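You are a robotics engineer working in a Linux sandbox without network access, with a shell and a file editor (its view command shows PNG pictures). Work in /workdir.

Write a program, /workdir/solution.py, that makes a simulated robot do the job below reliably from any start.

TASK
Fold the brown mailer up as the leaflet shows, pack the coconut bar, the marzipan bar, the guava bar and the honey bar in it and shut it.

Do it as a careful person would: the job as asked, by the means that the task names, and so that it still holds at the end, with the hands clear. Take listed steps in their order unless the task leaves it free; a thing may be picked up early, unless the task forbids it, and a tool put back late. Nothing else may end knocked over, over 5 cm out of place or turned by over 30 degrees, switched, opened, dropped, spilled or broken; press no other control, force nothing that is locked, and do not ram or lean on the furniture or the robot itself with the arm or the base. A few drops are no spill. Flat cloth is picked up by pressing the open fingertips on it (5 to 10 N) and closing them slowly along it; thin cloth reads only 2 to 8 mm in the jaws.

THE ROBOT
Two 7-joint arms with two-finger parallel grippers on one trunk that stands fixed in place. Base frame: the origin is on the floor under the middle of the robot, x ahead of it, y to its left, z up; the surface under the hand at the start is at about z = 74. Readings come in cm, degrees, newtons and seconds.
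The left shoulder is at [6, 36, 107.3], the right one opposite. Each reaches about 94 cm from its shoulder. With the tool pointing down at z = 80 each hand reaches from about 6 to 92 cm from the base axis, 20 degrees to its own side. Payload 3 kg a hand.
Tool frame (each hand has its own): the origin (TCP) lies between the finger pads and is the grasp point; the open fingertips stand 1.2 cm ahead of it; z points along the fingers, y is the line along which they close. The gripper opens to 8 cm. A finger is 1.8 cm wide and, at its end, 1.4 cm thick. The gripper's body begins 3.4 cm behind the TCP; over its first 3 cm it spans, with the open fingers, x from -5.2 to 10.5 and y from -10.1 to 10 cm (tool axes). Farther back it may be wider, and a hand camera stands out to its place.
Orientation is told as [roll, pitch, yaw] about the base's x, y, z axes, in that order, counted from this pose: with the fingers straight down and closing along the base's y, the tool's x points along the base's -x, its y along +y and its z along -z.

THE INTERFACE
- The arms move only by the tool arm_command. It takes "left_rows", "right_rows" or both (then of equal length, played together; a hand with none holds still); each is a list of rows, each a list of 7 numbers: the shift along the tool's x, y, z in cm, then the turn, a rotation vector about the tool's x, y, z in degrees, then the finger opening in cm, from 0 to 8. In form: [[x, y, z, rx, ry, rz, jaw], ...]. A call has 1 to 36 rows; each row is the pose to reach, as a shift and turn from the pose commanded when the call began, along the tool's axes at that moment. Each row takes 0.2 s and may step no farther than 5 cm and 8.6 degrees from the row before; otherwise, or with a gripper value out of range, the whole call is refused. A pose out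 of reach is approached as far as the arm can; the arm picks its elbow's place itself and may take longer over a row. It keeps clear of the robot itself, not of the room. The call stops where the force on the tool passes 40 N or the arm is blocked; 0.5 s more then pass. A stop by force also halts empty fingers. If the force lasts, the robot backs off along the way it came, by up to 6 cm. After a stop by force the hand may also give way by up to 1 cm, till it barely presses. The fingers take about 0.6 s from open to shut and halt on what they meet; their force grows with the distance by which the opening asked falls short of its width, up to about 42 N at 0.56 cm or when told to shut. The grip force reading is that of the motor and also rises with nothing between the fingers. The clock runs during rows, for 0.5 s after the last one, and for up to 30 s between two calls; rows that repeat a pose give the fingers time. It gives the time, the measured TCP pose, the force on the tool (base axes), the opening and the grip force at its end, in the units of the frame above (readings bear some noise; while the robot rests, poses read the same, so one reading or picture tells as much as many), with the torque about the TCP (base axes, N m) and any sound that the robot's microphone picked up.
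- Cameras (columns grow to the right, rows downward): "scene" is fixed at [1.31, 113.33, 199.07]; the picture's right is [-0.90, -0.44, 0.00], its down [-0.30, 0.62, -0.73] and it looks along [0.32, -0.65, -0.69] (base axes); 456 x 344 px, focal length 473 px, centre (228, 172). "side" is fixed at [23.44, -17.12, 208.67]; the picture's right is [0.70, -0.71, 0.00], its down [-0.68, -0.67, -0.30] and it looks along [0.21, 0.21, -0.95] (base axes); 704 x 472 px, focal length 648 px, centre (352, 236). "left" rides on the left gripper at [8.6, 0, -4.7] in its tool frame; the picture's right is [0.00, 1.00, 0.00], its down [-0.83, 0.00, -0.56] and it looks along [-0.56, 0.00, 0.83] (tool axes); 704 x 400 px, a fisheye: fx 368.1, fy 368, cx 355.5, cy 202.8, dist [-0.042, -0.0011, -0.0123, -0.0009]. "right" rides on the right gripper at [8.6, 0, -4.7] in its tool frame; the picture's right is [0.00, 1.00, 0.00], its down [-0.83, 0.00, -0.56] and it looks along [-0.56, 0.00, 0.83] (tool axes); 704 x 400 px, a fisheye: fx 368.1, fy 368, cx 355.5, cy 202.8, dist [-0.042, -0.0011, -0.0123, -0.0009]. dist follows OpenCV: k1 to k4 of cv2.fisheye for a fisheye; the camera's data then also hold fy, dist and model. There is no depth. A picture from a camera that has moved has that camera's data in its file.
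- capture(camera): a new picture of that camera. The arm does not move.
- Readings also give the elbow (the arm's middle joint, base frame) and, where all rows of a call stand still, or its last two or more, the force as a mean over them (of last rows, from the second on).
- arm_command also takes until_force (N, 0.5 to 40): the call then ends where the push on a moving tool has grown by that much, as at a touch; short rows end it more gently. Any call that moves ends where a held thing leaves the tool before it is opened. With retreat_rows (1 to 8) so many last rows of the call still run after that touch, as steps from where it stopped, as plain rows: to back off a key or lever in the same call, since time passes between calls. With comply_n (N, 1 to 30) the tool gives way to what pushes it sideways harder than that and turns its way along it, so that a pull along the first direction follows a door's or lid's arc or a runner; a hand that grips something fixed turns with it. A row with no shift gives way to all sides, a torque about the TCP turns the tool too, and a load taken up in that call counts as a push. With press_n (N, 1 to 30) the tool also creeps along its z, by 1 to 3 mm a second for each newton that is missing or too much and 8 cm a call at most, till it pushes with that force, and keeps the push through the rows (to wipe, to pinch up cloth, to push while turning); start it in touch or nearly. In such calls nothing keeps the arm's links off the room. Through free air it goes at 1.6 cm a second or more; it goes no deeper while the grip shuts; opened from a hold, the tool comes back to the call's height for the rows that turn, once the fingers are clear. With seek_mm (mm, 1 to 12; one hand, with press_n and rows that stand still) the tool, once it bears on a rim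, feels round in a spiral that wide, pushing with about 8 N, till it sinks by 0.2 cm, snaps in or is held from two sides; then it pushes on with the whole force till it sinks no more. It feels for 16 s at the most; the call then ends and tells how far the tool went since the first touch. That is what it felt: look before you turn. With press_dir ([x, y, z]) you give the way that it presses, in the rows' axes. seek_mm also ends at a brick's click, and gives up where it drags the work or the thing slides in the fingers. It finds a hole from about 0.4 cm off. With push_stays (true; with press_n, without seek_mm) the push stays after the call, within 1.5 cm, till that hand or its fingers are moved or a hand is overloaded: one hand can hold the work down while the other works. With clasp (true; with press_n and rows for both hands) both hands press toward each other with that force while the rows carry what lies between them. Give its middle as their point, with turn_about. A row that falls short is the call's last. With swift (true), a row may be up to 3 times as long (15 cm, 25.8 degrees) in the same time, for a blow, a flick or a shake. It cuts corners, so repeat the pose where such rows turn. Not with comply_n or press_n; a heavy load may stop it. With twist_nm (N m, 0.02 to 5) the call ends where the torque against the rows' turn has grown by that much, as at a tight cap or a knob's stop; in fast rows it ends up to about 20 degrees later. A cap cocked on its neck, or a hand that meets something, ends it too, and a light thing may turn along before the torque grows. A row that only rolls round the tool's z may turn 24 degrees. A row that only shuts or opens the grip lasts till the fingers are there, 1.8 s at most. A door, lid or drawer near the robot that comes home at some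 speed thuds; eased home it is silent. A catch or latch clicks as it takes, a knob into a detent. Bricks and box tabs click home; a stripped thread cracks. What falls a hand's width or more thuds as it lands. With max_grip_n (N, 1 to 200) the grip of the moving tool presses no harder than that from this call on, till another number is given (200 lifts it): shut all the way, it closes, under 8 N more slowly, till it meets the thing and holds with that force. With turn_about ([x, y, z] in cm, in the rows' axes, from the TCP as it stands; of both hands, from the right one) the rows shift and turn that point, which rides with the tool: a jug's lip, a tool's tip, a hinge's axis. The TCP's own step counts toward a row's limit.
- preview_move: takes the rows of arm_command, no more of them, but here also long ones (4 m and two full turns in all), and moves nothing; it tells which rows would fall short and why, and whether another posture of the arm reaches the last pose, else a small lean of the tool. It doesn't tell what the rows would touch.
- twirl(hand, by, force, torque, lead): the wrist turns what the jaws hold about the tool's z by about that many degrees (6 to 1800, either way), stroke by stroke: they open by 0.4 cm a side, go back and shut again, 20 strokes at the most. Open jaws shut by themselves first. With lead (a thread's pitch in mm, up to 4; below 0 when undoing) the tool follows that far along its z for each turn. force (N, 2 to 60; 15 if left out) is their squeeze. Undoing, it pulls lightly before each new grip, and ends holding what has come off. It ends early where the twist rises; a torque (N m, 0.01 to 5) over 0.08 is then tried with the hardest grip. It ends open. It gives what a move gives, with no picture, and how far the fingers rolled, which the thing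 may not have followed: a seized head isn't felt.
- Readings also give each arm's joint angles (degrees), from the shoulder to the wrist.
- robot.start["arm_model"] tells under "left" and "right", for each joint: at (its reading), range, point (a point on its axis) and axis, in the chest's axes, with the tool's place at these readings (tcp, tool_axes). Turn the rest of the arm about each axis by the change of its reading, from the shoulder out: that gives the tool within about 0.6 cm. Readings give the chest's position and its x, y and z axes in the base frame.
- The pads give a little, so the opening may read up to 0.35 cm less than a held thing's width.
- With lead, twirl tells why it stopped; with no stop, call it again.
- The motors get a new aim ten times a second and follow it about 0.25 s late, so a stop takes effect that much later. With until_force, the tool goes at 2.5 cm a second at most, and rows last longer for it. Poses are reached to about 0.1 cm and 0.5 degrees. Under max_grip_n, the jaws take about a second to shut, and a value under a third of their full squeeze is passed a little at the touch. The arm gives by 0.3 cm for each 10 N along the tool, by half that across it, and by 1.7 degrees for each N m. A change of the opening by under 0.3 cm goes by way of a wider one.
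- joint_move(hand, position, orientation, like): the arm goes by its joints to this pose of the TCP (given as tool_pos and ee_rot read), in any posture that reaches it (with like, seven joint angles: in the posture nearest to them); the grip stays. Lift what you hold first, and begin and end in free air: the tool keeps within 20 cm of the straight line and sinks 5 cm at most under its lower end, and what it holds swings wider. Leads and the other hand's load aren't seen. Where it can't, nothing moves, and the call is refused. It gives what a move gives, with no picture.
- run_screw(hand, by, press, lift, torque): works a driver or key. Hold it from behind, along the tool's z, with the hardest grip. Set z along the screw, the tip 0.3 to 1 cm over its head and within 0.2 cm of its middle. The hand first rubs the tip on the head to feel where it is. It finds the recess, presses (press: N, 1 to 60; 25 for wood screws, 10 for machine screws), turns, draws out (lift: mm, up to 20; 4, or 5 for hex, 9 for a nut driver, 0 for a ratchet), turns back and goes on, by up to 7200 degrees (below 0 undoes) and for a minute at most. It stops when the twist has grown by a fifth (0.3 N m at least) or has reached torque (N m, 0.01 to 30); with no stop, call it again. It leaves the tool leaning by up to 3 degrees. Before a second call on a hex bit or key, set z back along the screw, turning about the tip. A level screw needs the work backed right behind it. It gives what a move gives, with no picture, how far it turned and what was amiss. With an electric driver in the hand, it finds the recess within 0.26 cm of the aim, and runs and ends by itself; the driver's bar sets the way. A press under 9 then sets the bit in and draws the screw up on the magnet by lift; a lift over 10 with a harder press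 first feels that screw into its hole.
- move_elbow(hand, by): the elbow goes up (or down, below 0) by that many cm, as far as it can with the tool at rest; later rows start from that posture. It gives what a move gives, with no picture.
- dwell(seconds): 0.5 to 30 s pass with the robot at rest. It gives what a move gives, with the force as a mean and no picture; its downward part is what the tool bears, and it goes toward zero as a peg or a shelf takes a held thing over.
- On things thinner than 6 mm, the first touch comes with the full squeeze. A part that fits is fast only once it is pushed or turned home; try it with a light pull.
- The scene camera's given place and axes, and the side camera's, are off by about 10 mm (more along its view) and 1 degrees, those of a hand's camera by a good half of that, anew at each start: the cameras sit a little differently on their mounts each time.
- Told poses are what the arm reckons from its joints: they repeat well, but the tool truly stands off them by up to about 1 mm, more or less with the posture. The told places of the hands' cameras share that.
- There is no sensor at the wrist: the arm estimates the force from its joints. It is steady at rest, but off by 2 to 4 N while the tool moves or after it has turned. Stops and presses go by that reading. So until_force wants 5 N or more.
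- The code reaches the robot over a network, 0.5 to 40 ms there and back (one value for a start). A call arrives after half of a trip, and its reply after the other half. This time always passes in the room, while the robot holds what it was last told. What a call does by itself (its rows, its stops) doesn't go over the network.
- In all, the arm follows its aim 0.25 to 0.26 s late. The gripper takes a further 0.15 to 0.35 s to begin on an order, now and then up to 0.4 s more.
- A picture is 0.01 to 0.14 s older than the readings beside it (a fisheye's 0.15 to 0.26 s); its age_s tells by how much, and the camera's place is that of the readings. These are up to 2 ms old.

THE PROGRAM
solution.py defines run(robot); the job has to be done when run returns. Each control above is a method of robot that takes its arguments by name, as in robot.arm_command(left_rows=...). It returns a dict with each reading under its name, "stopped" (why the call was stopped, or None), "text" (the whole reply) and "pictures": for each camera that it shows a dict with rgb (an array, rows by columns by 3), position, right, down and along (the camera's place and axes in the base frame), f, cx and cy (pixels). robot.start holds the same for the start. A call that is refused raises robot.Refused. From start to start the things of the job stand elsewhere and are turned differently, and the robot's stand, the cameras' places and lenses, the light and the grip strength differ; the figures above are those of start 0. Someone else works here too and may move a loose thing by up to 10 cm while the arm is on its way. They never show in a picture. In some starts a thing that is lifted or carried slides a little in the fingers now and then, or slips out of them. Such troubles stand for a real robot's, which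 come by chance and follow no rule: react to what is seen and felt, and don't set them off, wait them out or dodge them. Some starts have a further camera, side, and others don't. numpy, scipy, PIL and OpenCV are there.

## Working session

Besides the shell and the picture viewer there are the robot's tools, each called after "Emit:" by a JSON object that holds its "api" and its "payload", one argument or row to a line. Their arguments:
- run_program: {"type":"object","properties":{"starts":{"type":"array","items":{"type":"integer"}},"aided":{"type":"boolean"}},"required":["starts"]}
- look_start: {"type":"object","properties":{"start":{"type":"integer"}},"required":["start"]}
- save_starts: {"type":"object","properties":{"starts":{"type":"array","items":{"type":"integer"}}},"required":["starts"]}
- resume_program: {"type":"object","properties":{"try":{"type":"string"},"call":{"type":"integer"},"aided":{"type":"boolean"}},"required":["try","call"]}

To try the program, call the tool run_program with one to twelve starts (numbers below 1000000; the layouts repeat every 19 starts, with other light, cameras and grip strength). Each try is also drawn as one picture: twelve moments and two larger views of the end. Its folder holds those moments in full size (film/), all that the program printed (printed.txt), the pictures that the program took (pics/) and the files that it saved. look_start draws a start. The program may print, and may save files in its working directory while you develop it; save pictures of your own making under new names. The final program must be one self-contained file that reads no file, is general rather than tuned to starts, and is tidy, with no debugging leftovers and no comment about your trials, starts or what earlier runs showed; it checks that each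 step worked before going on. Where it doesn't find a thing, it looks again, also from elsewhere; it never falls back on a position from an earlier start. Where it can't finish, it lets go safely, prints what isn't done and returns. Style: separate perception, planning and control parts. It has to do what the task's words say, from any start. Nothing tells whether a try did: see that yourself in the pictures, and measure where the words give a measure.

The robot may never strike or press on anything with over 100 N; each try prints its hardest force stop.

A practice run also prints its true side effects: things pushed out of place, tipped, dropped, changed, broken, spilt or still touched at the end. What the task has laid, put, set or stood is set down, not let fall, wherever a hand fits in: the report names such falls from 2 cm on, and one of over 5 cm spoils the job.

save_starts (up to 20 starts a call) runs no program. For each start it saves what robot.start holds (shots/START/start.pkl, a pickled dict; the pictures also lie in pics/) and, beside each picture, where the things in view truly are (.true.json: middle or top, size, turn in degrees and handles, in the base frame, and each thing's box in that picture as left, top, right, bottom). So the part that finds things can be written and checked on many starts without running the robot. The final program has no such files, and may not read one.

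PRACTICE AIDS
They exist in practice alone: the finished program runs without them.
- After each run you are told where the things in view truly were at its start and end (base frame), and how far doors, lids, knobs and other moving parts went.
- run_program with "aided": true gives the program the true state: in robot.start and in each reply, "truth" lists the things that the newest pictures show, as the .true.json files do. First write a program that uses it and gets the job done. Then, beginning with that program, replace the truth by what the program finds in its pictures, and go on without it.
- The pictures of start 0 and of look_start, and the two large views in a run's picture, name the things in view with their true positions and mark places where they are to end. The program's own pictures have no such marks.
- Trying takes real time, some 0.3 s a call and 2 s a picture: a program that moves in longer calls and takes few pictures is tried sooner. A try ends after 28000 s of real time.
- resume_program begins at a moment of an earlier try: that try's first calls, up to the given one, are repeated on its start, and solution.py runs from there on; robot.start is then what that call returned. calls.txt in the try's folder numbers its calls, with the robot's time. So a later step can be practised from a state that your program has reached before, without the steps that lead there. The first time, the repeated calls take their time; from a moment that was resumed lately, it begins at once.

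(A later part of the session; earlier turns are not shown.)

Emit:
{"api": "run_program", "payload": {
  "starts": [80,81,82,83,84,86,87,88,89,90],
  "aided": true
}}

```text
start 80: the program ran to its end; ended at 717 s after 402 calls; force stops 4, the hardest at 40 N; side effects: none; picture: runs/065_start80/film.png
truly, at the start (base frame, cm): brown mailer middle [49.1, 5.4, 74.1], turned 109.0 degrees; coconut bar middle [46.3, 37.9, 74.8], turned -159.0 degrees; brown mailer inside top [48.7, 5.3, 74.3], turned 109.0 degrees; marzipan bar middle [56.1, 35.6, 74.8], turned -8.0 degrees; guava bar middle [61.3, -23.9, 74.8], turned 163.0 degrees; honey bar middle [41.5, -31.4, 74.8], turned -162.0 degrees; brown mailer right inner wall middle [43.2, 22.2, 74.1], turned to 0.0 degrees (shut 90.0, open 0.0); brown mailer right wall top middle [44.1, 19.7, 74.1], turned to 0.0 degrees (shut 90.0, open 0.0); brown mailer right front ear middle [52.3, 19.0, 74.1], turned to -0.0 degrees (shut 90.0, open 0.0); brown mailer right outer wall middle [45.0, 17.1, 74.1], turned to -0.0 degrees (shut 90.0, open 0.0); brown mailer left wall top middle [54.1, -8.8, 74.1], turned to -0.0 degrees (shut 90.0, open 0.0); brown mailer left inner wall middle [55.0, -11.3, 74.1], turned to -0.0 degrees (shut 90.0, open 0.0); brown mailer left outer wall middle [53.2, -6.2, 74.1], turned to -0.0 degrees (shut 90.0, open 0.0); brown mailer left back ear middle [45.9, -8.1, 74.1], turned to 0.0 degrees (shut 90.0, open 0.0); brown mailer right back ear middle [38.2, 14.0, 74.1], turned to 0.0 degrees (shut 90.0, open 0.0); brown mailer left front ear middle [60.0, -3.1, 74.1], turned to -0.0 degrees (shut 90.0, open 0.0)
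truly, at the end (base frame, cm): brown mailer middle [49.7, -0.9, 74.1], turned -94.0 degrees; coconut bar middle [49.1, 4.7, 75.1], turned 176.0 degrees; brown mailer inside top [50.1, -0.9, 74.3], turned -94.0 degrees; guava bar middle [48.3, -6.6, 75.1], turned 176.0 degrees; honey bar middle [48.6, -2.8, 75.1], turned 176.0 degrees; brown mailer right wall top middle [49.1, -10.4, 79.1], turned to 90.3 degrees (shut 90.0, open 0.0); brown mailer left wall top middle [50.3, 8.6, 79.1], turned to 89.8 degrees (shut 90.0, open 0.0); brown mailer right front ear middle [45.9, -10.2, 76.7], turned to 89.4 degrees (shut 90.0, open 0.0); brown mailer left front ear middle [47.1, 8.8, 76.7], turned to 89.4 degrees (shut 90.0, open 0.0); brown mailer right outer wall middle [49.1, -10.7, 76.6], turned to 89.4 degrees (shut 90.0, open 0.0); brown mailer left outer wall middle [50.3, 9.0, 76.6], turned to 89.4 degrees (shut 90.0, open 0.0); brown mailer right lid wing middle [49.1, -9.5, 77.1], turned to 91.9 degrees (shut 90.0, open 0.0); brown mailer left lid wing middle [50.2, 7.7, 77.1], turned to 92.8 degrees (shut 90.0, open 0.0); brown mailer right inner wall middle [49.1, -10.0, 76.7], turned to 88.8 degrees (shut 90.0, open 0.0); brown mailer left inner wall middle [50.2, 8.2, 76.7], turned to 89.4 degrees (shut 90.0, open 0.0); brown mailer right back ear middle [52.0, -10.6, 76.4], turned to 89.4 degrees (shut 90.0, open 0.0)
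truly, parts that move: brown mailer right inner wall turns from 90 (shut) to 0 (open) degrees: 0 at the start, 0 to 106.5 on the way, 88.8 at the end; brown mailer right wall top turns from 90 (shut) to 0 (open) degrees: 0 at the start, 0 to 98.5 on the way, 90.3 at the end; brown mailer right front ear turns from 90 (shut) to 0 (open) degrees: -0 at the start, -0 to 165.2 on the way, 89.4 at the end; brown mailer right outer wall turns from 90 (shut) to 0 (open) degrees: -0 at the start, -0 to 90.5 on the way, 89.4 at the end; brown mailer left wall top turns from 90 (shut) to 0 (open) degrees: -0 at the start, -0.4 to 97.8 on the way, 89.8 at the end; brown mailer left inner wall turns from 90 (shut) to 0 (open) degrees: -0 at the start, -0 to 102.1 on the way, 89.4 at the end; brown mailer left outer wall turns from 90 (shut) to 0 (open) degrees: -0 at the start, -0 to 90.1 on the way, 89.4 at the end; brown mailer left back ear turns from 90 (shut) to 0 (open) degrees: 0 at the start, -2.7 to 156.5 on the way, 89.4 at the end

start 81: the program ran to its end; ended at 752 s after 401 calls; force stops 2, the hardest at 40 N; side effects: none; picture: runs/065_start81/film.png
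truly, at the start (base frame, cm): brown mailer middle [65.9, 6.4, 74.1], turned -174.0 degrees; coconut bar middle [56.0, 33.3, 74.8], turned 46.0 degrees; brown mailer inside top [66.0, 6.0, 74.3], turned -174.0 degrees; marzipan bar middle [64.3, 23.5, 74.8], turned 21.0 degrees; guava bar middle [52.6, -34.8, 74.8], turned 80.0 degrees; honey bar middle [61.7, -39.2, 74.8], turned -24.0 degrees; brown mailer tuck flap middle [68.1, -15.6, 74.1], turned to -0.0 degrees (shut 90.0, open 0.0); brown mailer right lid wing middle [57.0, -9.7, 74.1], turned to 0.0 degrees (shut 90.0, open 0.0); brown mailer lid middle [67.4, -8.6, 74.1], turned to -0.0 degrees (shut 90.0, open 0.0); brown mailer right front ear middle [53.5, 12.7, 74.1], turned to -0.0 degrees (shut 90.0, open 0.0); brown mailer left lid wing middle [77.8, -7.6, 74.1], turned to 0.0 degrees (shut 90.0, open 0.0); brown mailer front wall middle [65.2, 14.0, 74.1], turned to 0.0 degrees (shut 90.0, open 0.0); brown mailer right back ear middle [55.0, -2.2, 74.1], turned to 0.0 degrees (shut 90.0, open 0.0); brown mailer back wall middle [66.7, -1.2, 74.1], turned to -0.0 degrees (shut 90.0, open 0.0); brown mailer right outer wall middle [53.7, 5.2, 74.1], turned to -0.0 degrees (shut 90.0, open 0.0); brown mailer right wall top middle [50.9, 4.9, 74.1], turned to 0.0 degrees (shut 90.0, open 0.0)
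truly, at the end (base frame, cm): brown mailer middle [49.3, 0.1, 74.1], turned -92.0 degrees; brown mailer inside top [49.7, 0.1, 74.3], turned -92.0 degrees; guava bar middle [48.5, -5.5, 75.1], turned -2.0 degrees; honey bar middle [48.5, -1.8, 75.1], turned -2.0 degrees; brown mailer left wall top middle [49.6, 9.7, 79.1], turned to 88.7 degrees (shut 90.0, open 0.0); brown mailer right wall top middle [49.0, -9.4, 79.0], turned to 90.7 degrees (shut 90.0, open 0.0); brown mailer left front ear middle [46.4, 9.8, 76.7], turned to 89.4 degrees (shut 90.0, open 0.0); brown mailer right front ear middle [45.8, -9.3, 76.7], turned to 89.4 degrees (shut 90.0, open 0.0); brown mailer left outer wall middle [49.6, 10.0, 76.6], turned to 89.4 degrees (shut 90.0, open 0.0); brown mailer right outer wall middle [49.0, -9.7, 76.6], turned to 89.4 degrees (shut 90.0, open 0.0); brown mailer left lid wing middle [49.6, 8.8, 77.1], turned to 92.2 degrees (shut 90.0, open 0.0); brown mailer left inner wall middle [49.6, 9.3, 76.7], turned to 90.5 degrees (shut 90.0, open 0.0); brown mailer right lid wing middle [49.0, -8.2, 77.1], turned to 100.7 degrees (shut 90.0, open 0.0); brown mailer right inner wall middle [49.0, -9.0, 76.7], turned to 88.5 degrees (shut 90.0, open 0.0); brown mailer left back ear middle [52.5, 9.6, 76.4], turned to 89.4 degrees (shut 90.0, open 0.0); brown mailer right back ear middle [51.9, -9.5, 76.4], turned to 89.4 degrees (shut 90.0, open 0.0)
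truly, parts that move: brown mailer tuck flap turns from 90 (shut) to 0 (open) degrees: -0 at the start, -0 to 96.6 on the way, 88 at the end; brown mailer right lid wing turns from 90 (shut) to 0 (open) degrees: 0 at the start, 0 to 172 on the way, 100.7 at the end; brown mailer lid turns from 90 (shut) to 0 (open) degrees: -0 at the start, -0.7 to 91.2 on the way, 91.2 at the end; brown mailer right front ear turns from 90 (shut) to 0 (open) degrees: -0 at the start, -0 to 164.1 on the way, 89.4 at the end; brown mailer left lid wing turns from 90 (shut) to 0 (open) degrees: 0 at the start, 0 to 172 on the way, 92.2 at the end; brown mailer front wall turns from 90 (shut) to 0 (open) degrees: 0 at the start, 0 to 101.1 on the way, 83.7 at the end; brown mailer right back ear turns from 90 (shut) to 0 (open) degrees: 0 at the start, -1.4 to 155.7 on the way, 89.4 at the end; brown mailer back wall turns from 90 (shut) to 0 (open) degrees: -0 at the start, -0.1 to 91.6 on the way, 91.4 at the end

start 82: the program ran to its end; ended at 603 s after 315 calls; force stops 0; side effects: none; picture: runs/065_start82/film.png
truly, at the start (base frame, cm): brown mailer middle [45.6, -0.2, 74.1], turned -73.0 degrees; coconut bar middle [50.8, 27.6, 74.8], turned -127.0 degrees; brown mailer inside top [45.9, -0.1, 74.3], turned -73.0 degrees; marzipan bar middle [60.8, 32.0, 74.8], turned -99.0 degrees; guava bar middle [42.4, -32.3, 74.8], turned -128.0 degrees; honey bar middle [69.5, -11.4, 74.8], turned -112.0 degrees; brown mailer right inner wall middle [50.6, -17.3, 74.1], turned to 0.0 degrees (shut 90.0, open 0.0); brown mailer right wall top middle [49.9, -14.7, 74.1], turned to 0.0 degrees (shut 90.0, open 0.0); brown mailer right outer wall middle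 [49.1, -12.0, 74.1], turned to -0.0 degrees (shut 90.0, open 0.0); brown mailer right back ear middle [56.0, -9.3, 74.1], turned to 0.0 degrees (shut 90.0, open 0.0); brown mailer left back ear middle [49.4, 13.1, 74.1], turned to 0.0 degrees (shut 90.0, open 0.0); brown mailer left inner wall middle [40.5, 16.8, 74.1], turned to 0.0 degrees (shut 90.0, open 0.0); brown mailer left lid wing middle [57.1, 14.1, 74.1], turned to 0.0 degrees (shut 90.0, open 0.0); brown mailer left wall top middle [41.3, 14.2, 74.1], turned to 0.0 degrees (shut 90.0, open 0.0); brown mailer right front ear middle [41.7, -13.6, 74.1], turned to -0.0 degrees (shut 90.0, open 0.0); brown mailer right lid wing middle [63.1, -5.9, 74.1], turned to 0.0 degrees (shut 90.0, open 0.0)
truly, at the end (base frame, cm): brown mailer middle [49.5, -0.5, 74.1], turned -93.0 degrees; coconut bar middle [48.6, 5.0, 75.1], turned -3.0 degrees; brown mailer inside top [49.9, -0.5, 74.3], turned -93.0 degrees; marzipan bar middle [48.5, 1.2, 75.1], turned -2.0 degrees; guava bar middle [48.2, -6.2, 75.1], turned 177.0 degrees; honey bar middle [48.8, -2.4, 75.1], turned 178.0 degrees; brown mailer left wall top middle [49.9, 9.0, 79.1], turned to 89.9 degrees (shut 90.0, open 0.0); brown mailer right wall top middle [49.1, -10.0, 79.1], turned to 87.9 degrees (shut 90.0, open 0.0); brown mailer left front ear middle [46.7, 9.1, 76.7], turned to 89.4 degrees (shut 90.0, open 0.0); brown mailer right front ear middle [45.9, -9.9, 76.7], turned to 89.4 degrees (shut 90.0, open 0.0); brown mailer left outer wall middle [50.0, 9.3, 76.6], turned to 89.4 degrees (shut 90.0, open 0.0); brown mailer right outer wall middle [49.1, -10.4, 76.6], turned to 89.4 degrees (shut 90.0, open 0.0); brown mailer left lid wing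 middle [49.9, 8.1, 77.1], turned to 93.8 degrees (shut 90.0, open 0.0); brown mailer left inner wall middle [49.9, 8.6, 76.7], turned to 89.3 degrees (shut 90.0, open 0.0); brown mailer right lid wing middle [49.1, -9.1, 77.1], turned to 93.2 degrees (shut 90.0, open 0.0); brown mailer right inner wall middle [49.1, -9.7, 76.7], turned to 91.2 degrees (shut 90.0, open 0.0)
truly, parts that move: brown mailer right inner wall turns from 90 (shut) to 0 (open) degrees: 0 at the start, 0 to 97.4 on the way, 91.2 at the end; brown mailer right wall top turns from 90 (shut) to 0 (open) degrees: 0 at the start, 0 to 98.4 on the way, 87.9 at the end; brown mailer right outer wall turns from 90 (shut) to 0 (open) degrees: -0 at the start, -0 to 90 on the way, 89.4 at the end; brown mailer right back ear turns from 90 (shut) to 0 (open) degrees: 0 at the start, -1.4 to 156.5 on the way, 89.4 at the end; brown mailer left back ear turns from 90 (shut) to 0 (open) degrees: 0 at the start, -2.4 to 155 on the way, 89.4 at the end; brown mailer left inner wall turns from 90 (shut) to 0 (open) degrees: 0 at the start, 0 to 98.4 on the way, 89.3 at the end; brown mailer left lid wing turns from 90 (shut) to 0 (open) degrees: 0 at the start, 0 to 172 on the way, 93.8 at the end; brown mailer left wall top turns from 90 (shut) to 0 (open) degrees: 0 at the start, -0.5 to 97.2 on the way, 89.9 at the end

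start 83: the program ran to its end; ended at 772 s after 413 calls; force stops 0; side effects: none; picture: runs/065_start83/film.png
truly, at the start (base frame, cm): brown mailer middle [66.9, 3.1, 74.1], turned 146.0 degrees; coconut bar middle [60.8, 23.6, 74.8], turned -45.0 degrees; brown mailer inside top [66.6, 2.8, 74.3], turned 146.0 degrees; marzipan bar middle [49.0, 26.3, 74.8], turned 176.0 degrees; guava bar middle [55.6, -30.9, 74.8], turned -156.0 degrees; honey bar middle [68.8, -31.0, 74.8], turned -139.0 degrees; brown mailer left lid wing middle [66.9, -15.3, 74.1], turned to 0.0 degrees (shut 90.0, open 0.0); brown mailer tuck flap middle [54.4, -15.1, 74.1], turned to -0.0 degrees (shut 90.0, open 0.0); brown mailer lid middle [58.4, -9.3, 74.1], turned to -0.0 degrees (shut 90.0, open 0.0); brown mailer left back ear middle [72.3, -9.6, 74.1], turned to 0.0 degrees (shut 90.0, open 0.0); brown mailer back wall middle [62.6, -3.2, 74.1], turned to -0.0 degrees (shut 90.0, open 0.0); brown mailer right inner wall middle [52.2, 13.2, 74.1], turned to 0.0 degrees (shut 90.0, open 0.0); brown mailer right front ear middle [61.4, 15.9, 74.1], turned to -0.0 degrees (shut 90.0, open 0.0); brown mailer right wall top middle [54.4, 11.6, 74.1], turned to 0.0 degrees (shut 90.0, open 0.0); brown mailer right outer wall middle [56.7, 10.1, 74.1], turned to -0.0 degrees (shut 90.0, open 0.0); brown mailer right lid wing middle [49.7, -3.5, 74.1], turned to 0.0 degrees (shut 90.0, open 0.0)
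truly, at the end (base frame, cm): brown mailer middle [49.8, -0.6, 74.1], turned -95.0 degrees; coconut bar middle [49.1, 5.2, 75.1], turned -5.0 degrees; brown mailer inside top [50.2, -0.6, 74.3], turned -95.0 degrees; marzipan bar middle [48.8, 1.3, 75.1], turned 176.0 degrees; guava bar middle [48.3, -6.2, 75.1], turned 175.0 degrees; brown mailer left wall top middle [50.7, 8.9, 79.1], turned to 90.1 degrees (shut 90.0, open 0.0); brown mailer right wall top middle [48.9, -10.1, 79.1], turned to 90.0 degrees (shut 90.0, open 0.0); brown mailer left front ear middle [47.5, 9.2, 76.7], turned to 89.4 degrees (shut 90.0, open 0.0); brown mailer right front ear middle [45.7, -9.8, 76.7], turned to 89.4 degrees (shut 90.0, open 0.0); brown mailer left outer wall middle [50.7, 9.2, 76.6], turned to 89.4 degrees (shut 90.0, open 0.0); brown mailer right outer wall middle [48.8, -10.4, 76.6], turned to 89.4 degrees (shut 90.0, open 0.0); brown mailer left lid wing middle [50.6, 7.7, 77.1], turned to 100.8 degrees (shut 90.0, open 0.0); brown mailer left inner wall middle [50.6, 8.5, 76.7], turned to 89.0 degrees (shut 90.0, open 0.0); brown mailer right lid wing middle [48.9, -9.2, 77.1], turned to 93.1 degrees (shut 90.0, open 0.0); brown mailer right inner wall middle [48.9, -9.7, 76.7], turned to 89.2 degrees (shut 90.0, open 0.0); brown mailer left back ear middle [53.5, 8.6, 76.4], turned to 89.4 degrees (shut 90.0, open 0.0)
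truly, parts that move: brown mailer left lid wing turns from 90 (shut) to 0 (open) degrees: 0 at the start, 0 to 172 on the way, 100.8 at the end; brown mailer tuck flap turns from 90 (shut) to 0 (open) degrees: -0 at the start, -0 to 96.3 on the way, 88.1 at the end; brown mailer lid turns from 90 (shut) to 0 (open) degrees: -0 at the start, -2.7 to 91.2 on the way, 91.2 at the end; brown mailer left back ear turns from 90 (shut) to 0 (open) degrees: 0 at the start, -2.2 to 154.4 on the way, 89.4 at the end; brown mailer back wall turns from 90 (shut) to 0 (open) degrees: -0 at the start, -0.1 to 91.6 on the way, 91.5 at the end; brown mailer right inner wall turns from 90 (shut) to 0 (open) degrees: 0 at the start, 0 to 108.3 on the way, 89.2 at the end; brown mailer right front ear turns from 90 (shut) to 0 (open) degrees: -0 at the start, -0 to 163.2 on the way, 89.4 at the end; brown mailer right wall top turns from 90 (shut) to 0 (open) degrees: 0 at the start, 0 to 98.7 on the way, 90 at the end

start 84: the program ran to its end; ended at 784 s after 416 calls; force stops 0; side effects: none; picture: runs/065_start84/film.png
truly, at the start (base frame, cm): brown mailer middle [46.1, -14.5, 74.1], turned -105.0 degrees; coconut bar middle [52.9, 11.8, 74.8], turned 46.0 degrees; brown mailer inside top [46.5, -14.6, 74.3], turned -105.0 degrees; marzipan bar middle [43.3, 19.9, 74.8], turned -6.0 degrees; guava bar middle [61.6, -41.0, 74.8], turned -107.0 degrees; honey bar middle [37.1, -41.1, 74.8], turned -90.0 degrees; brown mailer right lid wing middle [57.9, -28.6, 74.1], turned to 0.0 degrees (shut 90.0, open 0.0); brown mailer right back ear middle [50.2, -27.7, 74.1], turned to 0.0 degrees (shut 90.0, open 0.0); brown mailer right inner wall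 middle [41.4, -31.6, 74.1], turned to 0.0 degrees (shut 90.0, open 0.0); brown mailer right wall top middle [42.1, -29.0, 74.1], turned to 0.0 degrees (shut 90.0, open 0.0); brown mailer left inner wall middle [50.8, 2.7, 74.1], turned to 0.0 degrees (shut 90.0, open 0.0); leaflet middle [86.6, -5.5, 87.3], turned -81.0 degrees; brown mailer right outer wall middle [42.8, -26.3, 74.1], turned to -0.0 degrees (shut 90.0, open 0.0); brown mailer left wall top middle [50.1, 0.1, 74.1], turned to 0.0 degrees (shut 90.0, open 0.0); brown mailer left back ear middle [56.4, -5.2, 74.1], turned to 0.0 degrees (shut 90.0, open 0.0); brown mailer left lid wing middle [63.5, -8.4, 74.1], turned to 0.0 degrees (shut 90.0, open 0.0)
truly, at the end (base frame, cm): brown mailer middle [49.2, 0.5, 74.1], turned -87.0 degrees; coconut bar middle [48.1, 6.0, 75.1], turned -178.0 degrees; brown mailer inside top [49.6, 0.6, 74.3], turned -87.0 degrees; marzipan bar middle [48.4, 2.2, 75.1], turned 3.0 degrees; guava bar middle [48.4, -5.2, 75.1], turned -178.0 degrees; honey bar middle [48.3, -1.5, 75.1], turned -178.0 degrees; brown mailer right wall top middle [49.6, -9.0, 79.1], turned to 88.2 degrees (shut 90.0, open 0.0); brown mailer left wall top middle [48.8, 10.1, 79.1], turned to 88.5 degrees (shut 90.0, open 0.0); brown mailer right front ear middle [46.4, -9.1, 76.7], turned to 89.4 degrees (shut 90.0, open 0.0); brown mailer left front ear middle [45.6, 9.9, 76.7], turned to 89.4 degrees (shut 90.0, open 0.0); brown mailer right outer wall middle [49.6, -9.3, 76.6], turned to 89.4 degrees (shut 90.0, open 0.0); brown mailer right lid wing middle [49.6, -8.1, 77.1], turned to 92.2 degrees (shut 90.0, open 0.0); brown mailer left outer wall middle [48.8, 10.4, 76.6], turned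 to 89.4 degrees (shut 90.0, open 0.0); brown mailer right inner wall middle [49.6, -8.6, 76.7], turned to 90.9 degrees (shut 90.0, open 0.0); brown mailer left lid wing middle [48.8, 9.1, 77.1], turned to 93.0 degrees (shut 90.0, open 0.0); brown mailer left inner wall middle [48.8, 9.7, 76.7], turned to 90.7 degrees (shut 90.0, open 0.0)
truly, parts that move: brown mailer right lid wing turns from 90 (shut) to 0 (open) degrees: 0 at the start, 0 to 172 on the way, 92.2 at the end; brown mailer right back ear turns from 90 (shut) to 0 (open) degrees: 0 at the start, -1.4 to 154.5 on the way, 89.4 at the end; brown mailer right inner wall turns from 90 (shut) to 0 (open) degrees: 0 at the start, 0 to 107.2 on the way, 90.9 at the end; brown mailer right wall top turns from 90 (shut) to 0 (open) degrees: 0 at the start, 0 to 97.8 on the way, 88.2 at the end; brown mailer left inner wall turns from 90 (shut) to 0 (open) degrees: 0 at the start, 0 to 108 on the way, 90.7 at the end; brown mailer right outer wall turns from 90 (shut) to 0 (open) degrees: -0 at the start, -0 to 90 on the way, 89.4 at the end; brown mailer left wall top turns from 90 (shut) to 0 (open) degrees: 0 at the start, -0.5 to 97.2 on the way, 88.5 at the end; brown mailer left back ear turns from 90 (shut) to 0 (open) degrees: 0 at the start, -2.4 to 156.5 on the way, 89.4 at the end

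start 86: the program ran to its end; ended at 768 s after 426 calls; force stops 0; side effects: none; picture: runs/065_start86/film.png
truly, at the start (base frame, cm): brown mailer middle [57.2, 4.3, 74.1], turned 108.0 degrees; coconut bar middle [49.8, 42.6, 74.8], turned 175.0 degrees; brown mailer inside top [56.8, 4.2, 74.3], turned 108.0 degrees; marzipan bar middle [38.1, 21.3, 74.8], turned -152.0 degrees; guava bar middle [46.7, -21.7, 74.8], turned -134.0 degrees; honey bar middle [46.1, -34.7, 74.8], turned 118.0 degrees; brown mailer left inner wall middle [62.6, -12.6, 74.1], turned to 0.0 degrees (shut 90.0, open 0.0); brown mailer left wall top middle [61.8, -10.0, 74.1], turned to 0.0 degrees (shut 90.0, open 0.0); brown mailer left outer wall middle [61.0, -7.4, 74.1], turned to -0.0 degrees (shut 90.0, open 0.0); brown mailer left front ear middle [67.9, -4.5, 74.1], turned to -0.0 degrees (shut 90.0, open 0.0); brown mailer left back ear middle [53.7, -9.1, 74.1], turned to 0.0 degrees (shut 90.0, open 0.0); brown mailer left lid wing middle [46.0, -10.2, 74.1], turned to 0.0 degrees (shut 90.0, open 0.0); brown mailer right inner wall middle [51.8, 21.3, 74.1], turned to 0.0 degrees (shut 90.0, open 0.0); brown mailer right wall top middle [52.6, 18.7, 74.1], turned to 0.0 degrees (shut 90.0, open 0.0); brown mailer right front ear middle [60.7, 17.8, 74.1], turned to -0.0 degrees (shut 90.0, open 0.0); brown mailer front wall middle [64.4, 6.6, 74.1], turned to 0.0 degrees (shut 90.0, open 0.0)
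truly, at the end (base frame, cm): brown mailer middle [49.1, -0.2, 74.1], turned -91.0 degrees; coconut bar middle [48.4, 5.2, 75.1], turned 179.0 degrees; brown mailer inside top [49.5, -0.2, 74.3], turned -91.0 degrees; marzipan bar middle [48.4, 1.4, 75.1], turned 178.0 degrees; guava bar middle [47.8, -6.1, 75.1], turned 179.0 degrees; honey bar middle [48.1, -2.2, 75.1], turned -1.0 degrees; brown mailer left wall top middle [49.3, 9.3, 79.1], turned to 86.0 degrees (shut 90.0, open 0.0); brown mailer right wall top middle [48.9, -9.8, 79.1], turned to 89.5 degrees (shut 90.0, open 0.0); brown mailer left front ear middle [46.1, 9.3, 76.7], turned to 89.4 degrees (shut 90.0, open 0.0); brown mailer right front ear middle [45.7, -9.7, 76.7], turned to 89.4 degrees (shut 90.0, open 0.0); brown mailer left outer wall middle [49.3, 9.6, 76.6], turned to 89.4 degrees (shut 90.0, open 0.0); brown mailer right outer wall middle [48.9, -10.1, 76.6], turned to 89.4 degrees (shut 90.0, open 0.0); brown mailer left lid wing middle [49.3, 8.4, 77.1], turned to 92.9 degrees (shut 90.0, open 0.0); brown mailer right lid wing middle [48.9, -8.8, 77.1], turned to 93.3 degrees (shut 90.0, open 0.0); brown mailer left inner wall middle [49.3, 8.9, 76.7], turned to 93.1 degrees (shut 90.0, open 0.0); brown mailer right inner wall middle [48.9, -9.4, 76.7], turned to 89.6 degrees (shut 90.0, open 0.0)
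truly, parts that move: brown mailer left inner wall turns from 90 (shut) to 0 (open) degrees: 0 at the start, 0 to 102.9 on the way, 93.1 at the end; brown mailer left wall top turns from 90 (shut) to 0 (open) degrees: 0 at the start, -0.4 to 97.2 on the way, 86 at the end; brown mailer left outer wall turns from 90 (shut) to 0 (open) degrees: -0 at the start, -0 to 90.3 on the way, 89.4 at the end; brown mailer left front ear turns from 90 (shut) to 0 (open) degrees: -0 at the start, -0 to 164.5 on the way, 89.4 at the end; brown mailer left back ear turns from 90 (shut) to 0 (open) degrees: 0 at the start, -2.6 to 154.2 on the way, 89.4 at the end; brown mailer left lid wing turns from 90 (shut) to 0 (open) degrees: 0 at the start, 0 to 172 on the way, 92.9 at the end; brown mailer right inner wall turns from 90 (shut) to 0 (open) degrees: 0 at the start, 0 to 101.3 on the way, 89.6 at the end; brown mailer right wall top turns from 90 (shut) to 0 (open) degrees: 0 at the start, 0 to 98.5 on the way, 89.5 at the end

start 87: the program ran to its end; ended at 871 s after 451 calls; force stops 4, the hardest at 40 N; side effects: none; picture: runs/065_start87/film.png
truly, at the start (base frame, cm): brown mailer middle [44.6, -1.1, 74.1], turned -79.0 degrees; coconut bar middle [41.9, 29.4, 74.8], turned 19.0 degrees; brown mailer inside top [45.0, -1.0, 74.3], turned -79.0 degrees; marzipan bar middle [51.6, 22.3, 74.8], turned 94.0 degrees; guava bar middle [47.1, -39.5, 74.8], turned -54.0 degrees; honey bar middle [61.6, -23.1, 74.8], turned 65.0 degrees; brown mailer right inner wall middle [48.1, -18.5, 74.1], turned to 0.0 degrees (shut 90.0, open 0.0); brown mailer right wall top middle [47.5, -15.9, 74.1], turned to 0.0 degrees (shut 90.0, open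 0.0); brown mailer right outer wall middle [47.0, -13.1, 74.1], turned to -0.0 degrees (shut 90.0, open 0.0); brown mailer right front ear middle [39.6, -14.0, 74.1], turned to -0.0 degrees (shut 90.0, open 0.0); brown mailer right back ear middle [54.2, -11.1, 74.1], turned to 0.0 degrees (shut 90.0, open 0.0); brown mailer left lid wing middle [57.4, 12.1, 74.1], turned to 0.0 degrees (shut 90.0, open 0.0); brown mailer left back ear middle [49.7, 11.9, 74.1], turned to 0.0 degrees (shut 90.0, open 0.0); brown mailer right lid wing middle [61.5, -8.4, 74.1], turned to 0.0 degrees (shut 90.0, open 0.0); brown mailer front wall middle [37.2, -2.5, 74.1], turned to 0.0 degrees (shut 90.0, open 0.0); brown mailer left inner wall middle [41.1, 16.4, 74.1], turned to 0.0 degrees (shut 90.0, open 0.0)
truly, at the end (base frame, cm): brown mailer middle [48.4, -0.2, 74.1], turned -92.0 degrees; coconut bar middle [47.7, 5.4, 75.1], turned -2.0 degrees; brown mailer inside top [48.8, -0.3, 74.3], turned -92.0 degrees; marzipan bar middle [47.6, 1.7, 75.1], turned 178.0 degrees; guava bar middle [47.4, -6.0, 75.1], turned 178.0 degrees; brown mailer right wall top middle [48.0, -9.8, 79.1], turned to 89.7 degrees (shut 90.0, open 0.0); brown mailer left wall top middle [48.7, 9.3, 79.0], turned to 90.9 degrees (shut 90.0, open 0.0); brown mailer right front ear middle [44.9, -9.6, 76.7], turned to 89.4 degrees (shut 90.0, open 0.0); brown mailer left front ear middle [45.6, 9.4, 76.7], turned to 89.4 degrees (shut 90.0, open 0.0); brown mailer right outer wall middle [48.0, -10.1, 76.6], turned to 89.4 degrees (shut 90.0, open 0.0); brown mailer right lid wing middle [48.1, -8.9, 77.1], turned to 92.7 degrees (shut 90.0, open 0.0); brown mailer left outer wall middle [48.8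, 9.6, 76.6], turned to 89.4 degrees (shut 90.0, open 0.0); brown mailer right inner wall middle [48.1, -9.4, 76.7], turned to 89.4 degrees (shut 90.0, open 0.0); brown mailer left lid wing middle [48.7, 8.3, 77.1], turned to 94.0 degrees (shut 90.0, open 0.0); brown mailer left inner wall middle [48.7, 8.9, 76.7], turned to 88.3 degrees (shut 90.0, open 0.0); brown mailer left back ear middle [51.6, 9.2, 76.4], turned to 89.4 degrees (shut 90.0, open 0.0)
truly, parts that move: brown mailer right inner wall turns from 90 (shut) to 0 (open) degrees: 0 at the start, 0 to 101.6 on the way, 89.4 at the end; brown mailer right wall top turns from 90 (shut) to 0 (open) degrees: 0 at the start, 0 to 97.9 on the way, 89.7 at the end; brown mailer right outer wall turns from 90 (shut) to 0 (open) degrees: -0 at the start, -0 to 90.5 on the way, 89.4 at the end; brown mailer right front ear turns from 90 (shut) to 0 (open) degrees: -0 at the start, -0 to 167 on the way, 89.4 at the end; brown mailer right back ear turns from 90 (shut) to 0 (open) degrees: 0 at the start, -1.4 to 154.3 on the way, 89.4 at the end; brown mailer left lid wing turns from 90 (shut) to 0 (open) degrees: 0 at the start, 0 to 172 on the way, 94 at the end; brown mailer left back ear turns from 90 (shut) to 0 (open) degrees: 0 at the start, -2.4 to 153.4 on the way, 89.4 at the end; brown mailer right lid wing turns from 90 (shut) to 0 (open) degrees: 0 at the start, -1.6 to 172 on the way, 92.7 at the end

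start 88: the program ran to its end; ended at 437 s after 227 calls; force stops 1, the hardest at 40 N; side effects: none; picture: runs/065_start88/film.png
truly, at the start (base frame, cm): brown mailer middle [41.6, 1.6, 74.1], turned -72.0 degrees; coconut bar middle [41.4, 32.1, 74.8], turned -51.0 degrees; brown mailer inside top [42.0, 1.8, 74.3], turned -72.0 degrees; marzipan bar middle [46.3, 24.1, 74.8], turned 15.0 degrees; guava bar middle [32.7, -29.9, 74.8], turned -153.0 degrees; honey bar middle [55.9, -33.8, 74.8], turned -10.0 degrees; brown mailer right inner wall middle [46.9, -15.3, 74.1], turned to 0.0 degrees (shut 90.0, open 0.0); brown mailer right wall top middle [46.1, -12.8, 74.1], turned to 0.0 degrees (shut 90.0, open 0.0); brown mailer right outer wall middle [45.3, -10.1, 74.1], turned to -0.0 degrees (shut 90.0, open 0.0); brown mailer right back ear middle [52.2, -7.3, 74.1], turned to 0.0 degrees (shut 90.0, open 0.0); brown mailer right front ear middle [38.0, -11.8, 74.1], turned to -0.0 degrees (shut 90.0, open 0.0); brown mailer right lid wing middle [59.2, -3.8, 74.1], turned to 0.0 degrees (shut 90.0, open 0.0); brown mailer left lid wing middle [52.9, 16.2, 74.1], turned to 0.0 degrees (shut 90.0, open 0.0); brown mailer left back ear middle [45.2, 15.0, 74.1], turned to 0.0 degrees (shut 90.0, open 0.0); brown mailer lid middle [55.9, 6.2, 74.1], turned to -0.0 degrees (shut 90.0, open 0.0); leaflet middle [78.3, 10.0, 87.3], turned -85.0 degrees
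truly, at the end (base frame, cm): brown mailer middle [43.0, -3.5, 74.1], turned -101.0 degrees; coconut bar middle [41.4, 32.1, 74.8], turned -51.0 degrees; brown mailer inside top [43.4, -3.5, 74.3], turned -101.0 degrees; marzipan bar middle [52.2, 33.0, 74.8], turned 0.0 degrees; guava bar middle [40.2, -33.1, 74.8], turned 179.0 degrees; honey bar middle [55.9, -33.8, 74.8], turned -10.0 degrees; brown mailer left inner wall middle [46.1, 13.1, 77.8], turned to 1.1 degrees (shut 90.0, open 0.0); brown mailer left wall top middle [45.7, 10.8, 76.5], turned to 1.0 degrees (shut 90.0, open 0.0); brown mailer left lid wing middle [55.1, 4.9, 82.7], turned to 0.1 degrees (shut 90.0, open 0.0); brown mailer left front ear middle [39.9, 7.0, 77.3], turned to 85.3 degrees (shut 90.0, open 0.0); brown mailer left back ear middle [49.6, 6.1, 77.1], turned to 61.0 degrees (shut 90.0, open 0.0); brown mailer left outer wall middle [45.2, 8.4, 75.3], turned to 26.9 degrees (shut 90.0, open 0.0); brown mailer lid middle [53.2, -5.4, 82.6], turned to -0.2 degrees (shut 90.0, open 0.0); brown mailer tuck flap middle [56.8, -6.1, 88.6], turned to 0.9 degrees (shut 90.0, open 0.0); brown mailer front wall middle [36.4, -2.2, 76.0], turned to 48.9 degrees (shut 90.0, open 0.0); brown mailer back wall middle [49.3, -4.6, 76.3], turned to 58.7 degrees (shut 90.0, open 0.0)
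truly, parts that move: brown mailer right inner wall turns from 90 (shut) to 0 (open) degrees: 0 at the start, 0 to 66.1 on the way, 41.4 at the end; brown mailer right wall top turns from 90 (shut) to 0 (open) degrees: 0 at the start, 0 to 98.5 on the way, 54.7 at the end; brown mailer right outer wall turns from 90 (shut) to 0 (open) degrees: -0 at the start, -0 to 89.1 on the way, 50.4 at the end; brown mailer right back ear turns from 90 (shut) to 0 (open) degrees: 0 at the start, -1.4 to 155.7 on the way, 79.4 at the end; brown mailer right front ear turns from 90 (shut) to 0 (open) degrees: -0 at the start, -0 to 166.2 on the way, 84.8 at the end; brown mailer right lid wing turns from 90 (shut) to 0 (open) degrees: 0 at the start, 0 to 1.1 on the way, 0.5 at the end; brown mailer left lid wing turns from 90 (shut) to 0 (open) degrees: 0 at the start, 0 to 0.1 on the way, 0.1 at the end; brown mailer left back ear turns from 90 (shut) to 0 (open) degrees: 0 at the start, -3.2 to 155.1 on the way, 61 at the end

start 89: the program ran to its end; ended at 480 s after 268 calls; force stops 1, the hardest at 44 N; side effects: none; picture: runs/065_start89/film.png
truly, at the start (base frame, cm): brown mailer middle [50.4, 0.3, 74.1], turned 167.0 degrees; coconut bar middle [42.6, 27.5, 74.8], turned 174.0 degrees; brown mailer inside top [50.3, -0.1, 74.3], turned 167.0 degrees; marzipan bar middle [42.1, 34.1, 74.8], turned -175.0 degrees; guava bar middle [63.4, -31.7, 74.8], turned 122.0 degrees; honey bar middle [41.0, -35.0, 74.8], turned -14.0 degrees; brown mailer left lid wing middle [57.3, -16.8, 74.1], turned to 0.0 degrees (shut 90.0, open 0.0); brown mailer tuck flap middle [45.5, -21.3, 74.1], turned to -0.0 degrees (shut 90.0, open 0.0);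 brown mailer lid middle [47.1, -14.4, 74.1], turned to -0.0 degrees (shut 90.0, open 0.0); brown mailer front wall middle [52.0, 7.7, 74.1], turned to 0.0 degrees (shut 90.0, open 0.0); brown mailer left front ear middle [63.4, 5.0, 74.1], turned to -0.0 degrees (shut 90.0, open 0.0); brown mailer left back ear middle [60.2, -9.6, 74.1], turned to 0.0 degrees (shut 90.0, open 0.0); brown mailer back wall middle [48.7, -7.2, 74.1], turned to -0.0 degrees (shut 90.0, open 0.0); brown mailer right lid wing middle [36.9, -12.2, 74.1], turned to 0.0 degrees (shut 90.0, open 0.0); leaflet middle [85.9, 2.9, 87.3], turned -78.0 degrees; brown mailer right front ear middle [40.6, 10.1, 74.1], turned to -0.0 degrees (shut 90.0, open 0.0)
truly, at the end (base frame, cm): brown mailer middle [49.3, -0.6, 74.1], turned -93.0 degrees; coconut bar middle [51.8, 32.9, 74.8], turned 180.0 degrees; brown mailer inside top [49.7, -0.6, 74.3], turned -93.0 degrees; marzipan bar middle [42.1, 34.1, 74.8], turned -175.0 degrees; guava bar middle [63.4, -31.7, 74.8], turned 122.0 degrees; honey bar middle [41.0, -35.0, 74.8], turned -14.0 degrees; brown mailer right wall top middle [48.8, -10.1, 79.1], turned to 90.4 degrees (shut 90.0, open 0.0); brown mailer right lid wing middle [54.7, -11.3, 84.1], turned to 0.5 degrees (shut 90.0, open 0.0); brown mailer right front ear middle [45.8, -10.0, 76.5], turned to 89.4 degrees (shut 90.0, open 0.0); brown mailer right outer wall middle [48.8, -10.4, 76.6], turned to 89.4 degrees (shut 90.0, open 0.0); brown mailer right inner wall middle [48.8, -9.7, 76.7], turned to 88.7 degrees (shut 90.0, open 0.0); brown mailer right back ear middle [51.9, -10.3, 76.6], turned to 89.4 degrees (shut 90.0, open 0.0); brown mailer tuck flap middle [55.7, -0.9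, 91.1], turned to 0.3 degrees (shut 90.0, open 0.0); brown mailer lid middle [55.2, -0.9, 84.0], turned to -0.0 degrees (shut 90.0, open 0.0); brown mailer front wall middle [44.1, -0.3, 76.6], turned to 88.9 degrees (shut 90.0, open 0.0); brown mailer back wall middle [54.6, -0.9, 76.6], turned to 85.7 degrees (shut 90.0, open 0.0)
truly, parts that move: brown mailer left lid wing turns from 90 (shut) to 0 (open) degrees: 0 at the start, 0 to 0.4 on the way, 0.3 at the end; brown mailer tuck flap turns from 90 (shut) to 0 (open) degrees: -0 at the start, -0 to 0.4 on the way, 0.3 at the end; brown mailer lid turns from 90 (shut) to 0 (open) degrees: -0 at the start, -0.3 to 9.9 on the way, -0 at the end; brown mailer front wall turns from 90 (shut) to 0 (open) degrees: 0 at the start, 0 to 100.6 on the way, 88.9 at the end; brown mailer left front ear turns from 90 (shut) to 0 (open) degrees: -0 at the start, -0 to 164.2 on the way, 89.4 at the end; brown mailer left back ear turns from 90 (shut) to 0 (open) degrees: 0 at the start, -3.3 to 156.4 on the way, 89.4 at the end; brown mailer back wall turns from 90 (shut) to 0 (open) degrees: -0 at the start, -0.1 to 88.5 on the way, 85.7 at the end; brown mailer right lid wing turns from 90 (shut) to 0 (open) degrees: 0 at the start, 0 to 1 on the way, 0.5 at the end

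start 90: the program ran to its end; ended at 157 s after 116 calls; force stops 0; side effects: none; picture: runs/065_start90/film.png
truly, at the start (base frame, cm): brown mailer middle [56.4, -19.1, 74.1], turned 45.0 degrees; coconut bar middle [52.0, 12.1, 74.8], turned 111.0 degrees; brown mailer inside top [56.1, -18.9, 74.3], turned 45.0 degrees; marzipan bar middle [68.5, 8.8, 74.8], turned -145.0 degrees; guava bar middle [57.1, -51.2, 74.8], turned -175.0 degrees; honey bar middle [77.8, -46.9, 74.8], turned 58.0 degrees; brown mailer right inner wall middle [69.0, -6.6, 74.1], turned to 0.0 degrees (shut 90.0, open 0.0); brown mailer right back ear middle [59.4, -5.6, 74.1], turned to 0.0 degrees (shut 90.0, open 0.0); brown mailer right wall top middle [67.1, -8.5, 74.1], turned to -0.0 degrees (shut 90.0, open 0.0); brown mailer right lid wing middle [53.1, -1.0, 74.1], turned to 0.0 degrees (shut 90.0, open 0.0); brown mailer left inner wall middle [43.8, -31.7, 74.1], turned to 0.0 degrees (shut 90.0, open 0.0); brown mailer right outer wall middle [65.1, -10.4, 74.1], turned to -0.0 degrees (shut 90.0, open 0.0); brown mailer left front ear middle [53.4, -32.7, 74.1], turned to -0.0 degrees (shut 90.0, open 0.0); brown mailer left wall top middle [45.7, -29.8, 74.1], turned to 0.0 degrees (shut 90.0, open 0.0); brown mailer left outer wall middle [47.7, -27.8, 74.1], turned to -0.0 degrees (shut 90.0, open 0.0); brown mailer right front ear middle [70.0, -16.1, 74.1], turned to -0.0 degrees (shut 90.0, open 0.0)
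truly, at the end (base frame, cm): brown mailer middle [56.4, -19.1, 74.1], turned 45.0 degrees; coconut bar middle [52.0, 12.1, 74.8], turned 111.0 degrees; brown mailer inside top [56.1, -18.9, 74.3], turned 45.0 degrees; marzipan bar middle [68.5, 8.8, 74.8], turned -145.0 degrees; guava bar middle [57.1, -51.2, 74.8], turned -175.0 degrees; honey bar middle [77.8, -46.9, 74.8], turned 58.0 degrees
truly, parts that move: brown mailer right inner wall turns from 90 (shut) to 0 (open) degrees: 0 at the start, 0 to 0 on the way, 0 at the end; brown mailer right back ear turns from 90 (shut) to 0 (open) degrees: 0 at the start, 0 to 0 on the way, 0 at the end; brown mailer right wall top turns from 90 (shut) to 0 (open) degrees: -0 at the start, -0 to -0 on the way, -0 at the end; brown mailer right lid wing turns from 90 (shut) to 0 (open) degrees: 0 at the start, 0 to 0 on the way, 0 at the end; brown mailer left inner wall turns from 90 (shut) to 0 (open) degrees: 0 at the start, 0 to 0 on the way, 0 at the end; brown mailer right outer wall turns from 90 (shut) to 0 (open) degrees: -0 at the start, -0 to -0 on the way, -0 at the end; brown mailer left front ear turns from 90 (shut) to 0 (open) degrees: -0 at the start, -0 to -0 on the way, -0 at the end; brown mailer left wall top turns from 90 (shut) to 0 (open) degrees: 0 at the start, 0 to 0 on the way, 0 at the end
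```

```bash
cd /workdir && python3 dev/sum.py | sed 's/the force on the tool changed by as much as was asked/TOUCH/'
```

```text
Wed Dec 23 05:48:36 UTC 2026
#### 065_start80 L 4 reached end t 717.4
2:!! 29 ['row 12 (left): LIMIT at 40 N']
2:!! 40 ['row 15 (left): LIMIT at 40 N']
2:!! 52 ['row 13 (right): LIMIT at 40 N']
2:!! 63 ['row 21 (right): LIMIT at 40 N']
2:!! 75 ['row 17 (left): TOUCH']
14:bars c[-5.6,-0.9,1.1,-0.1] m[-1.9,-0.8,1.1,-0.1] g[5.6,-0.9,1.1,-0.1] h[1.8,-0.8,1.1,-0.1] seen [1.8,-0.9,0.6]
end:folds ri=89 rt=90 rfe=89 ro=89 lt=90 li=89 lo=89 lbe=89 rbe=89 lfe=89 F=84 lw=93 rw=92 B=91 L=91 T=88
#### 065_start81 L 5 reached end t 751.6
2:!! 49 ['row 5 (right): LIMIT at 40 N']
10:!! 226 ['row 6 (left): LIMIT at 40 N']
10:Could not lock the left wall: the arm was stopped: row 6 (left): LIMIT at 40 N (the readings are from after the stop); the commanded pose is now the measured one
10:look 239 q=0.62 1s moved [-0.1,0.2,0.0] err [-0.2,0.2,0.1] F=87(89) B=85(86) lo=27(90) lt=2(70) li=2(108)
14:bars c[-5.6,-1.0,1.1,0.9] m[-2.0,-0.8,1.1,-0.1] g[5.6,-0.5,1.1,-0.1] h[1.9,-0.7,1.1,-0.1] seen [1.9,-0.7,0.8]
18:Could not shut the lid: the fold did not stay
end:folds T=88 rw=101 L=91 rfe=89 lw=92 F=84 rbe=89 B=91 ro=89 rt=91 ri=88 lfe=89 lo=89 lt=89 li=90 lbe=89
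#### 065_start82 L 6 reached end t 602.7
14:bars c[-5.5,-1.0,1.1,0.3] m[-1.7,-1.0,1.1,0.3] g[5.6,-0.9,1.1,-0.7] h[1.8,-0.5,1.1,0.3] seen [1.8,-0.6,1.1]
end:folds ri=91 rt=88 ro=89 rbe=89 lbe=89 li=89 lw=94 lt=90 rfe=89 rw=93 lo=89 lfe=89 L=91 T=88 B=91 F=84
#### 065_start83 L 7 reached end t 772.0
2:!! 51 ['row 22 (right): TOUCH']
2:!! 62 ['row 18 (right): TOUCH']
14:bars c[-5.5,-1.0,1.1,0.4] m[-1.7,-1.0,1.1,1.4] g[5.6,-0.9,1.1,1.4] h[1.8,-1.0,1.1,0.4] seen [1.6,-1.0,0.7]
17:Could not fold the left wing: the wing was not pinched to the lid
17:Could not fold the left wing: the wing was not pinched to the lid
end:folds lw=101 T=88 L=91 lbe=89 B=92 ri=89 rfe=89 rt=90 ro=89 rw=93 rbe=89 F=84 lfe=89 lo=89 lt=90 li=89
#### 065_start84 L 8 reached end t 783.5
1:!! 27 ['row 10 (left): SLIP']
1:Could not put the coconut bar aside: the bar slipped from the fingers
12:!! 242 ['row 8 (left): SLIP']
12:The marzipan bar slipped from the fingers.
12:Could not pack the marzipan bar: the bar is not in the box
13:!! 271 ['row 3 (right): SLIP']
13:The guava bar slipped from the fingers.
13:Could not pack the guava bar: the bar is not in the box
13:!! 285 ['row 2 (right): SLIP']
13:Could not pack the guava bar: the bar is not between the fingers
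13:!! 286 ['row 6 (right): TOUCH']
13:!! 298 ['row 9 (right): SLIP']
13:The guava bar slipped from the fingers.
13:Could not pack the guava bar: the bar is not in the box
14:bars c[-5.5,-0.8,1.1,-0.8] m[-1.8,-0.7,1.1,0.2] g[5.5,-0.9,1.1,-0.8] h[1.9,-1.0,1.1,0.2] seen [2.0,-0.9,0.6]
18:Could not shut the lid: the fold did not stay
end:folds rw=92 rbe=89 ri=91 rt=88 li=91 ro=89 lt=88 lbe=89 lw=93 B=92 L=91 rfe=89 F=83 T=88 lo=89 lfe=89
#### 065_start86 L 10 reached end t 768.4
1:!! 27 ['row 7 (left): SLIP']
1:Could not put the marzipan bar aside: the bar slipped from the fingers
2:!! 68 ['row 3 (right): TOUCH']
2:!! 79 ['row 13 (right): TOUCH']
2:!! 91 ['row 14 (left): TOUCH']
2:!! 103 ['row 18 (right): TOUCH']
2:!! 115 ['row 11 (right): TOUCH']
14:bars c[-5.5,-0.8,1.1,0.8] m[-1.7,-0.7,1.1,-0.2] g[5.7,-0.9,1.1,0.8] h[1.9,-0.8,1.1,0.8] seen [1.8,-0.8,0.4]
end:folds li=93 lt=86 lo=89 lfe=89 lbe=89 lw=93 ri=90 rt=90 rfe=89 F=84 ro=89 rbe=89 rw=93 L=91 T=88 B=92
#### 065_start87 L 11 reached end t 871.2
2:!! 63 ['row 9 (right): LIMIT at 40 N']
2:Could not crease the front wall: the arm was stopped: row 9 (right): LIMIT at 40 N (the readings are from after the stop); the commanded pose is now the measured one
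3:Could not crease the back wall: the fold did not stay
4:!! 124 ['row 9 (right): LIMIT at 40 N']
4:Could not raise the back wall: the arm was stopped: row 9 (right): LIMIT at 40 N (the readings are from after the stop); the commanded pose is now the measured one
4:!! 127 ['row 9 (right): LIMIT at 40 N']
4:Could not raise the back wall: the arm was stopped: row 9 (right): LIMIT at 40 N (the readings are from after the stop); the commanded pose is now the measured one
4:!! 130 ['row 9 (right): LIMIT at 40 N']
4:Could not raise the back wall: the arm was stopped: row 9 (right): LIMIT at 40 N (the readings are from after the stop); the commanded pose is now the measured one
11:!! 258 ['row 4 (left): SLIP']
11:The coconut bar slipped from the fingers.
11:Could not pack the coconut bar: the bar is not in the box
14:!! 324 ['row 18 (right): SLIP']
14:The honey bar slipped from the fingers.
14:Could not pack the honey bar: the bar is not in the box
14:bars c[-5.6,-0.8,1.1,0.3] m[-1.9,-0.9,1.1,0.3] g[5.6,-0.9,1.1,0.3] h[1.8,-0.7,1.1,0.3] seen [1.8,-0.6,0.6]
15:Could not fold the tuck flap: the fold did not stay
15:Could not fold the tuck flap: the fold did not stay
end:folds ri=89 rt=90 ro=89 rfe=89 rbe=89 lw=94 lbe=89 rw=93 F=84 li=88 lt=91 lo=89 lfe=89 L=91 B=91 T=88
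#### 065_start88 L 12 reached 9 t 294
9:!! 166 ['row 3 (left): LIMIT at 40 N']
9:Could not lock the right wall: the arm was stopped: row 3 (left): LIMIT at 40 N (the readings are from after the stop); the commanded pose is now the measured one
9:look 185 q=0.66 1s moved [0.9,-0.1,-1.4] err [0.0,0.1,-0.3] F=87(89) B=65(62) lbe=84(70) ro=41(50) rt=3(56) ri=3(41)
9:Could not lock the right wall: a wall slipped from the hold
9:look 204 q=0.67 1s moved [1.2,-1.2,-2.4] err [0.2,0.3,0.1] F=44(49) B=65(59) lbe=84(61) ro=44(50) rt=4(56) ri=4(41)
9:Could not lock the right wall: a wall slipped from the hold
9:look 225 q=0.66 1s moved [1.3,-1.2,-3.0] err [0.2,0.3,-0.2] F=45(49) B=63(59) lbe=83(61) ro=44(50) rt=5(55) ri=5(41)
9:Could not lock the right wall: a wall slipped from the hold
9:GAVE UP
9:folds ri=41 rt=55 ro=50 rbe=79 rfe=85 lbe=61 lo=27 F=49 lfe=85 B=59
#### 065_start89 L 13 reached 10 t 380
2:!! 41 ['row 28 (left): TOUCH']
10:!! 228 ['row 5 (left): LIMIT at 44 N']
10:Could not lock the left wall: the arm was stopped: row 5 (left): LIMIT at 44 N (the readings are from after the stop); the commanded pose is now the measured one
10:look 241 q=0.54 1s moved [-0.2,0.2,-0.1] err [-0.1,0.3,-0.4] F=87(89) B=85(86) lo=29(90) lt=1(80) li=1(99)
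10:Could not lock the left wall: the mailer does not look as it should
10:look 254 q=0.54 1s moved [-0.1,0.2,-0.1] err [-0.2,0.2,-0.3] F=87(89) B=85(86) lo=29(90) lt=2(80) li=1(99)
10:Could not lock the left wall: the mailer does not look as it should
10:look 266 q=0.55 1s moved [-0.2,0.2,-0.3] err [-0.1,0.2,0.1] F=87(89) B=84(86) lbe=84(89) lo=28(90) lt=1(80) li=1(99)
10:Could not lock the left wall: the mailer does not look as it should
10:GAVE UP
10:folds F=89 lfe=89 lbe=89 B=86 rfe=89 rbe=89 ro=89 rt=90 ri=89 lo=90 lt=80 li=99
#### 065_start90 L 14 reached 0 t 0
0:Could not find the mailer and the bars: not in sight: the bar of honey
0:Could not find the mailer and the bars: not in sight: the bar of honey
0:Could not find the mailer and the bars: not in sight: the bar of honey
0:Could not find the mailer and the bars: not in sight: the bar of honey
0:GAVE UP
0:folds
```

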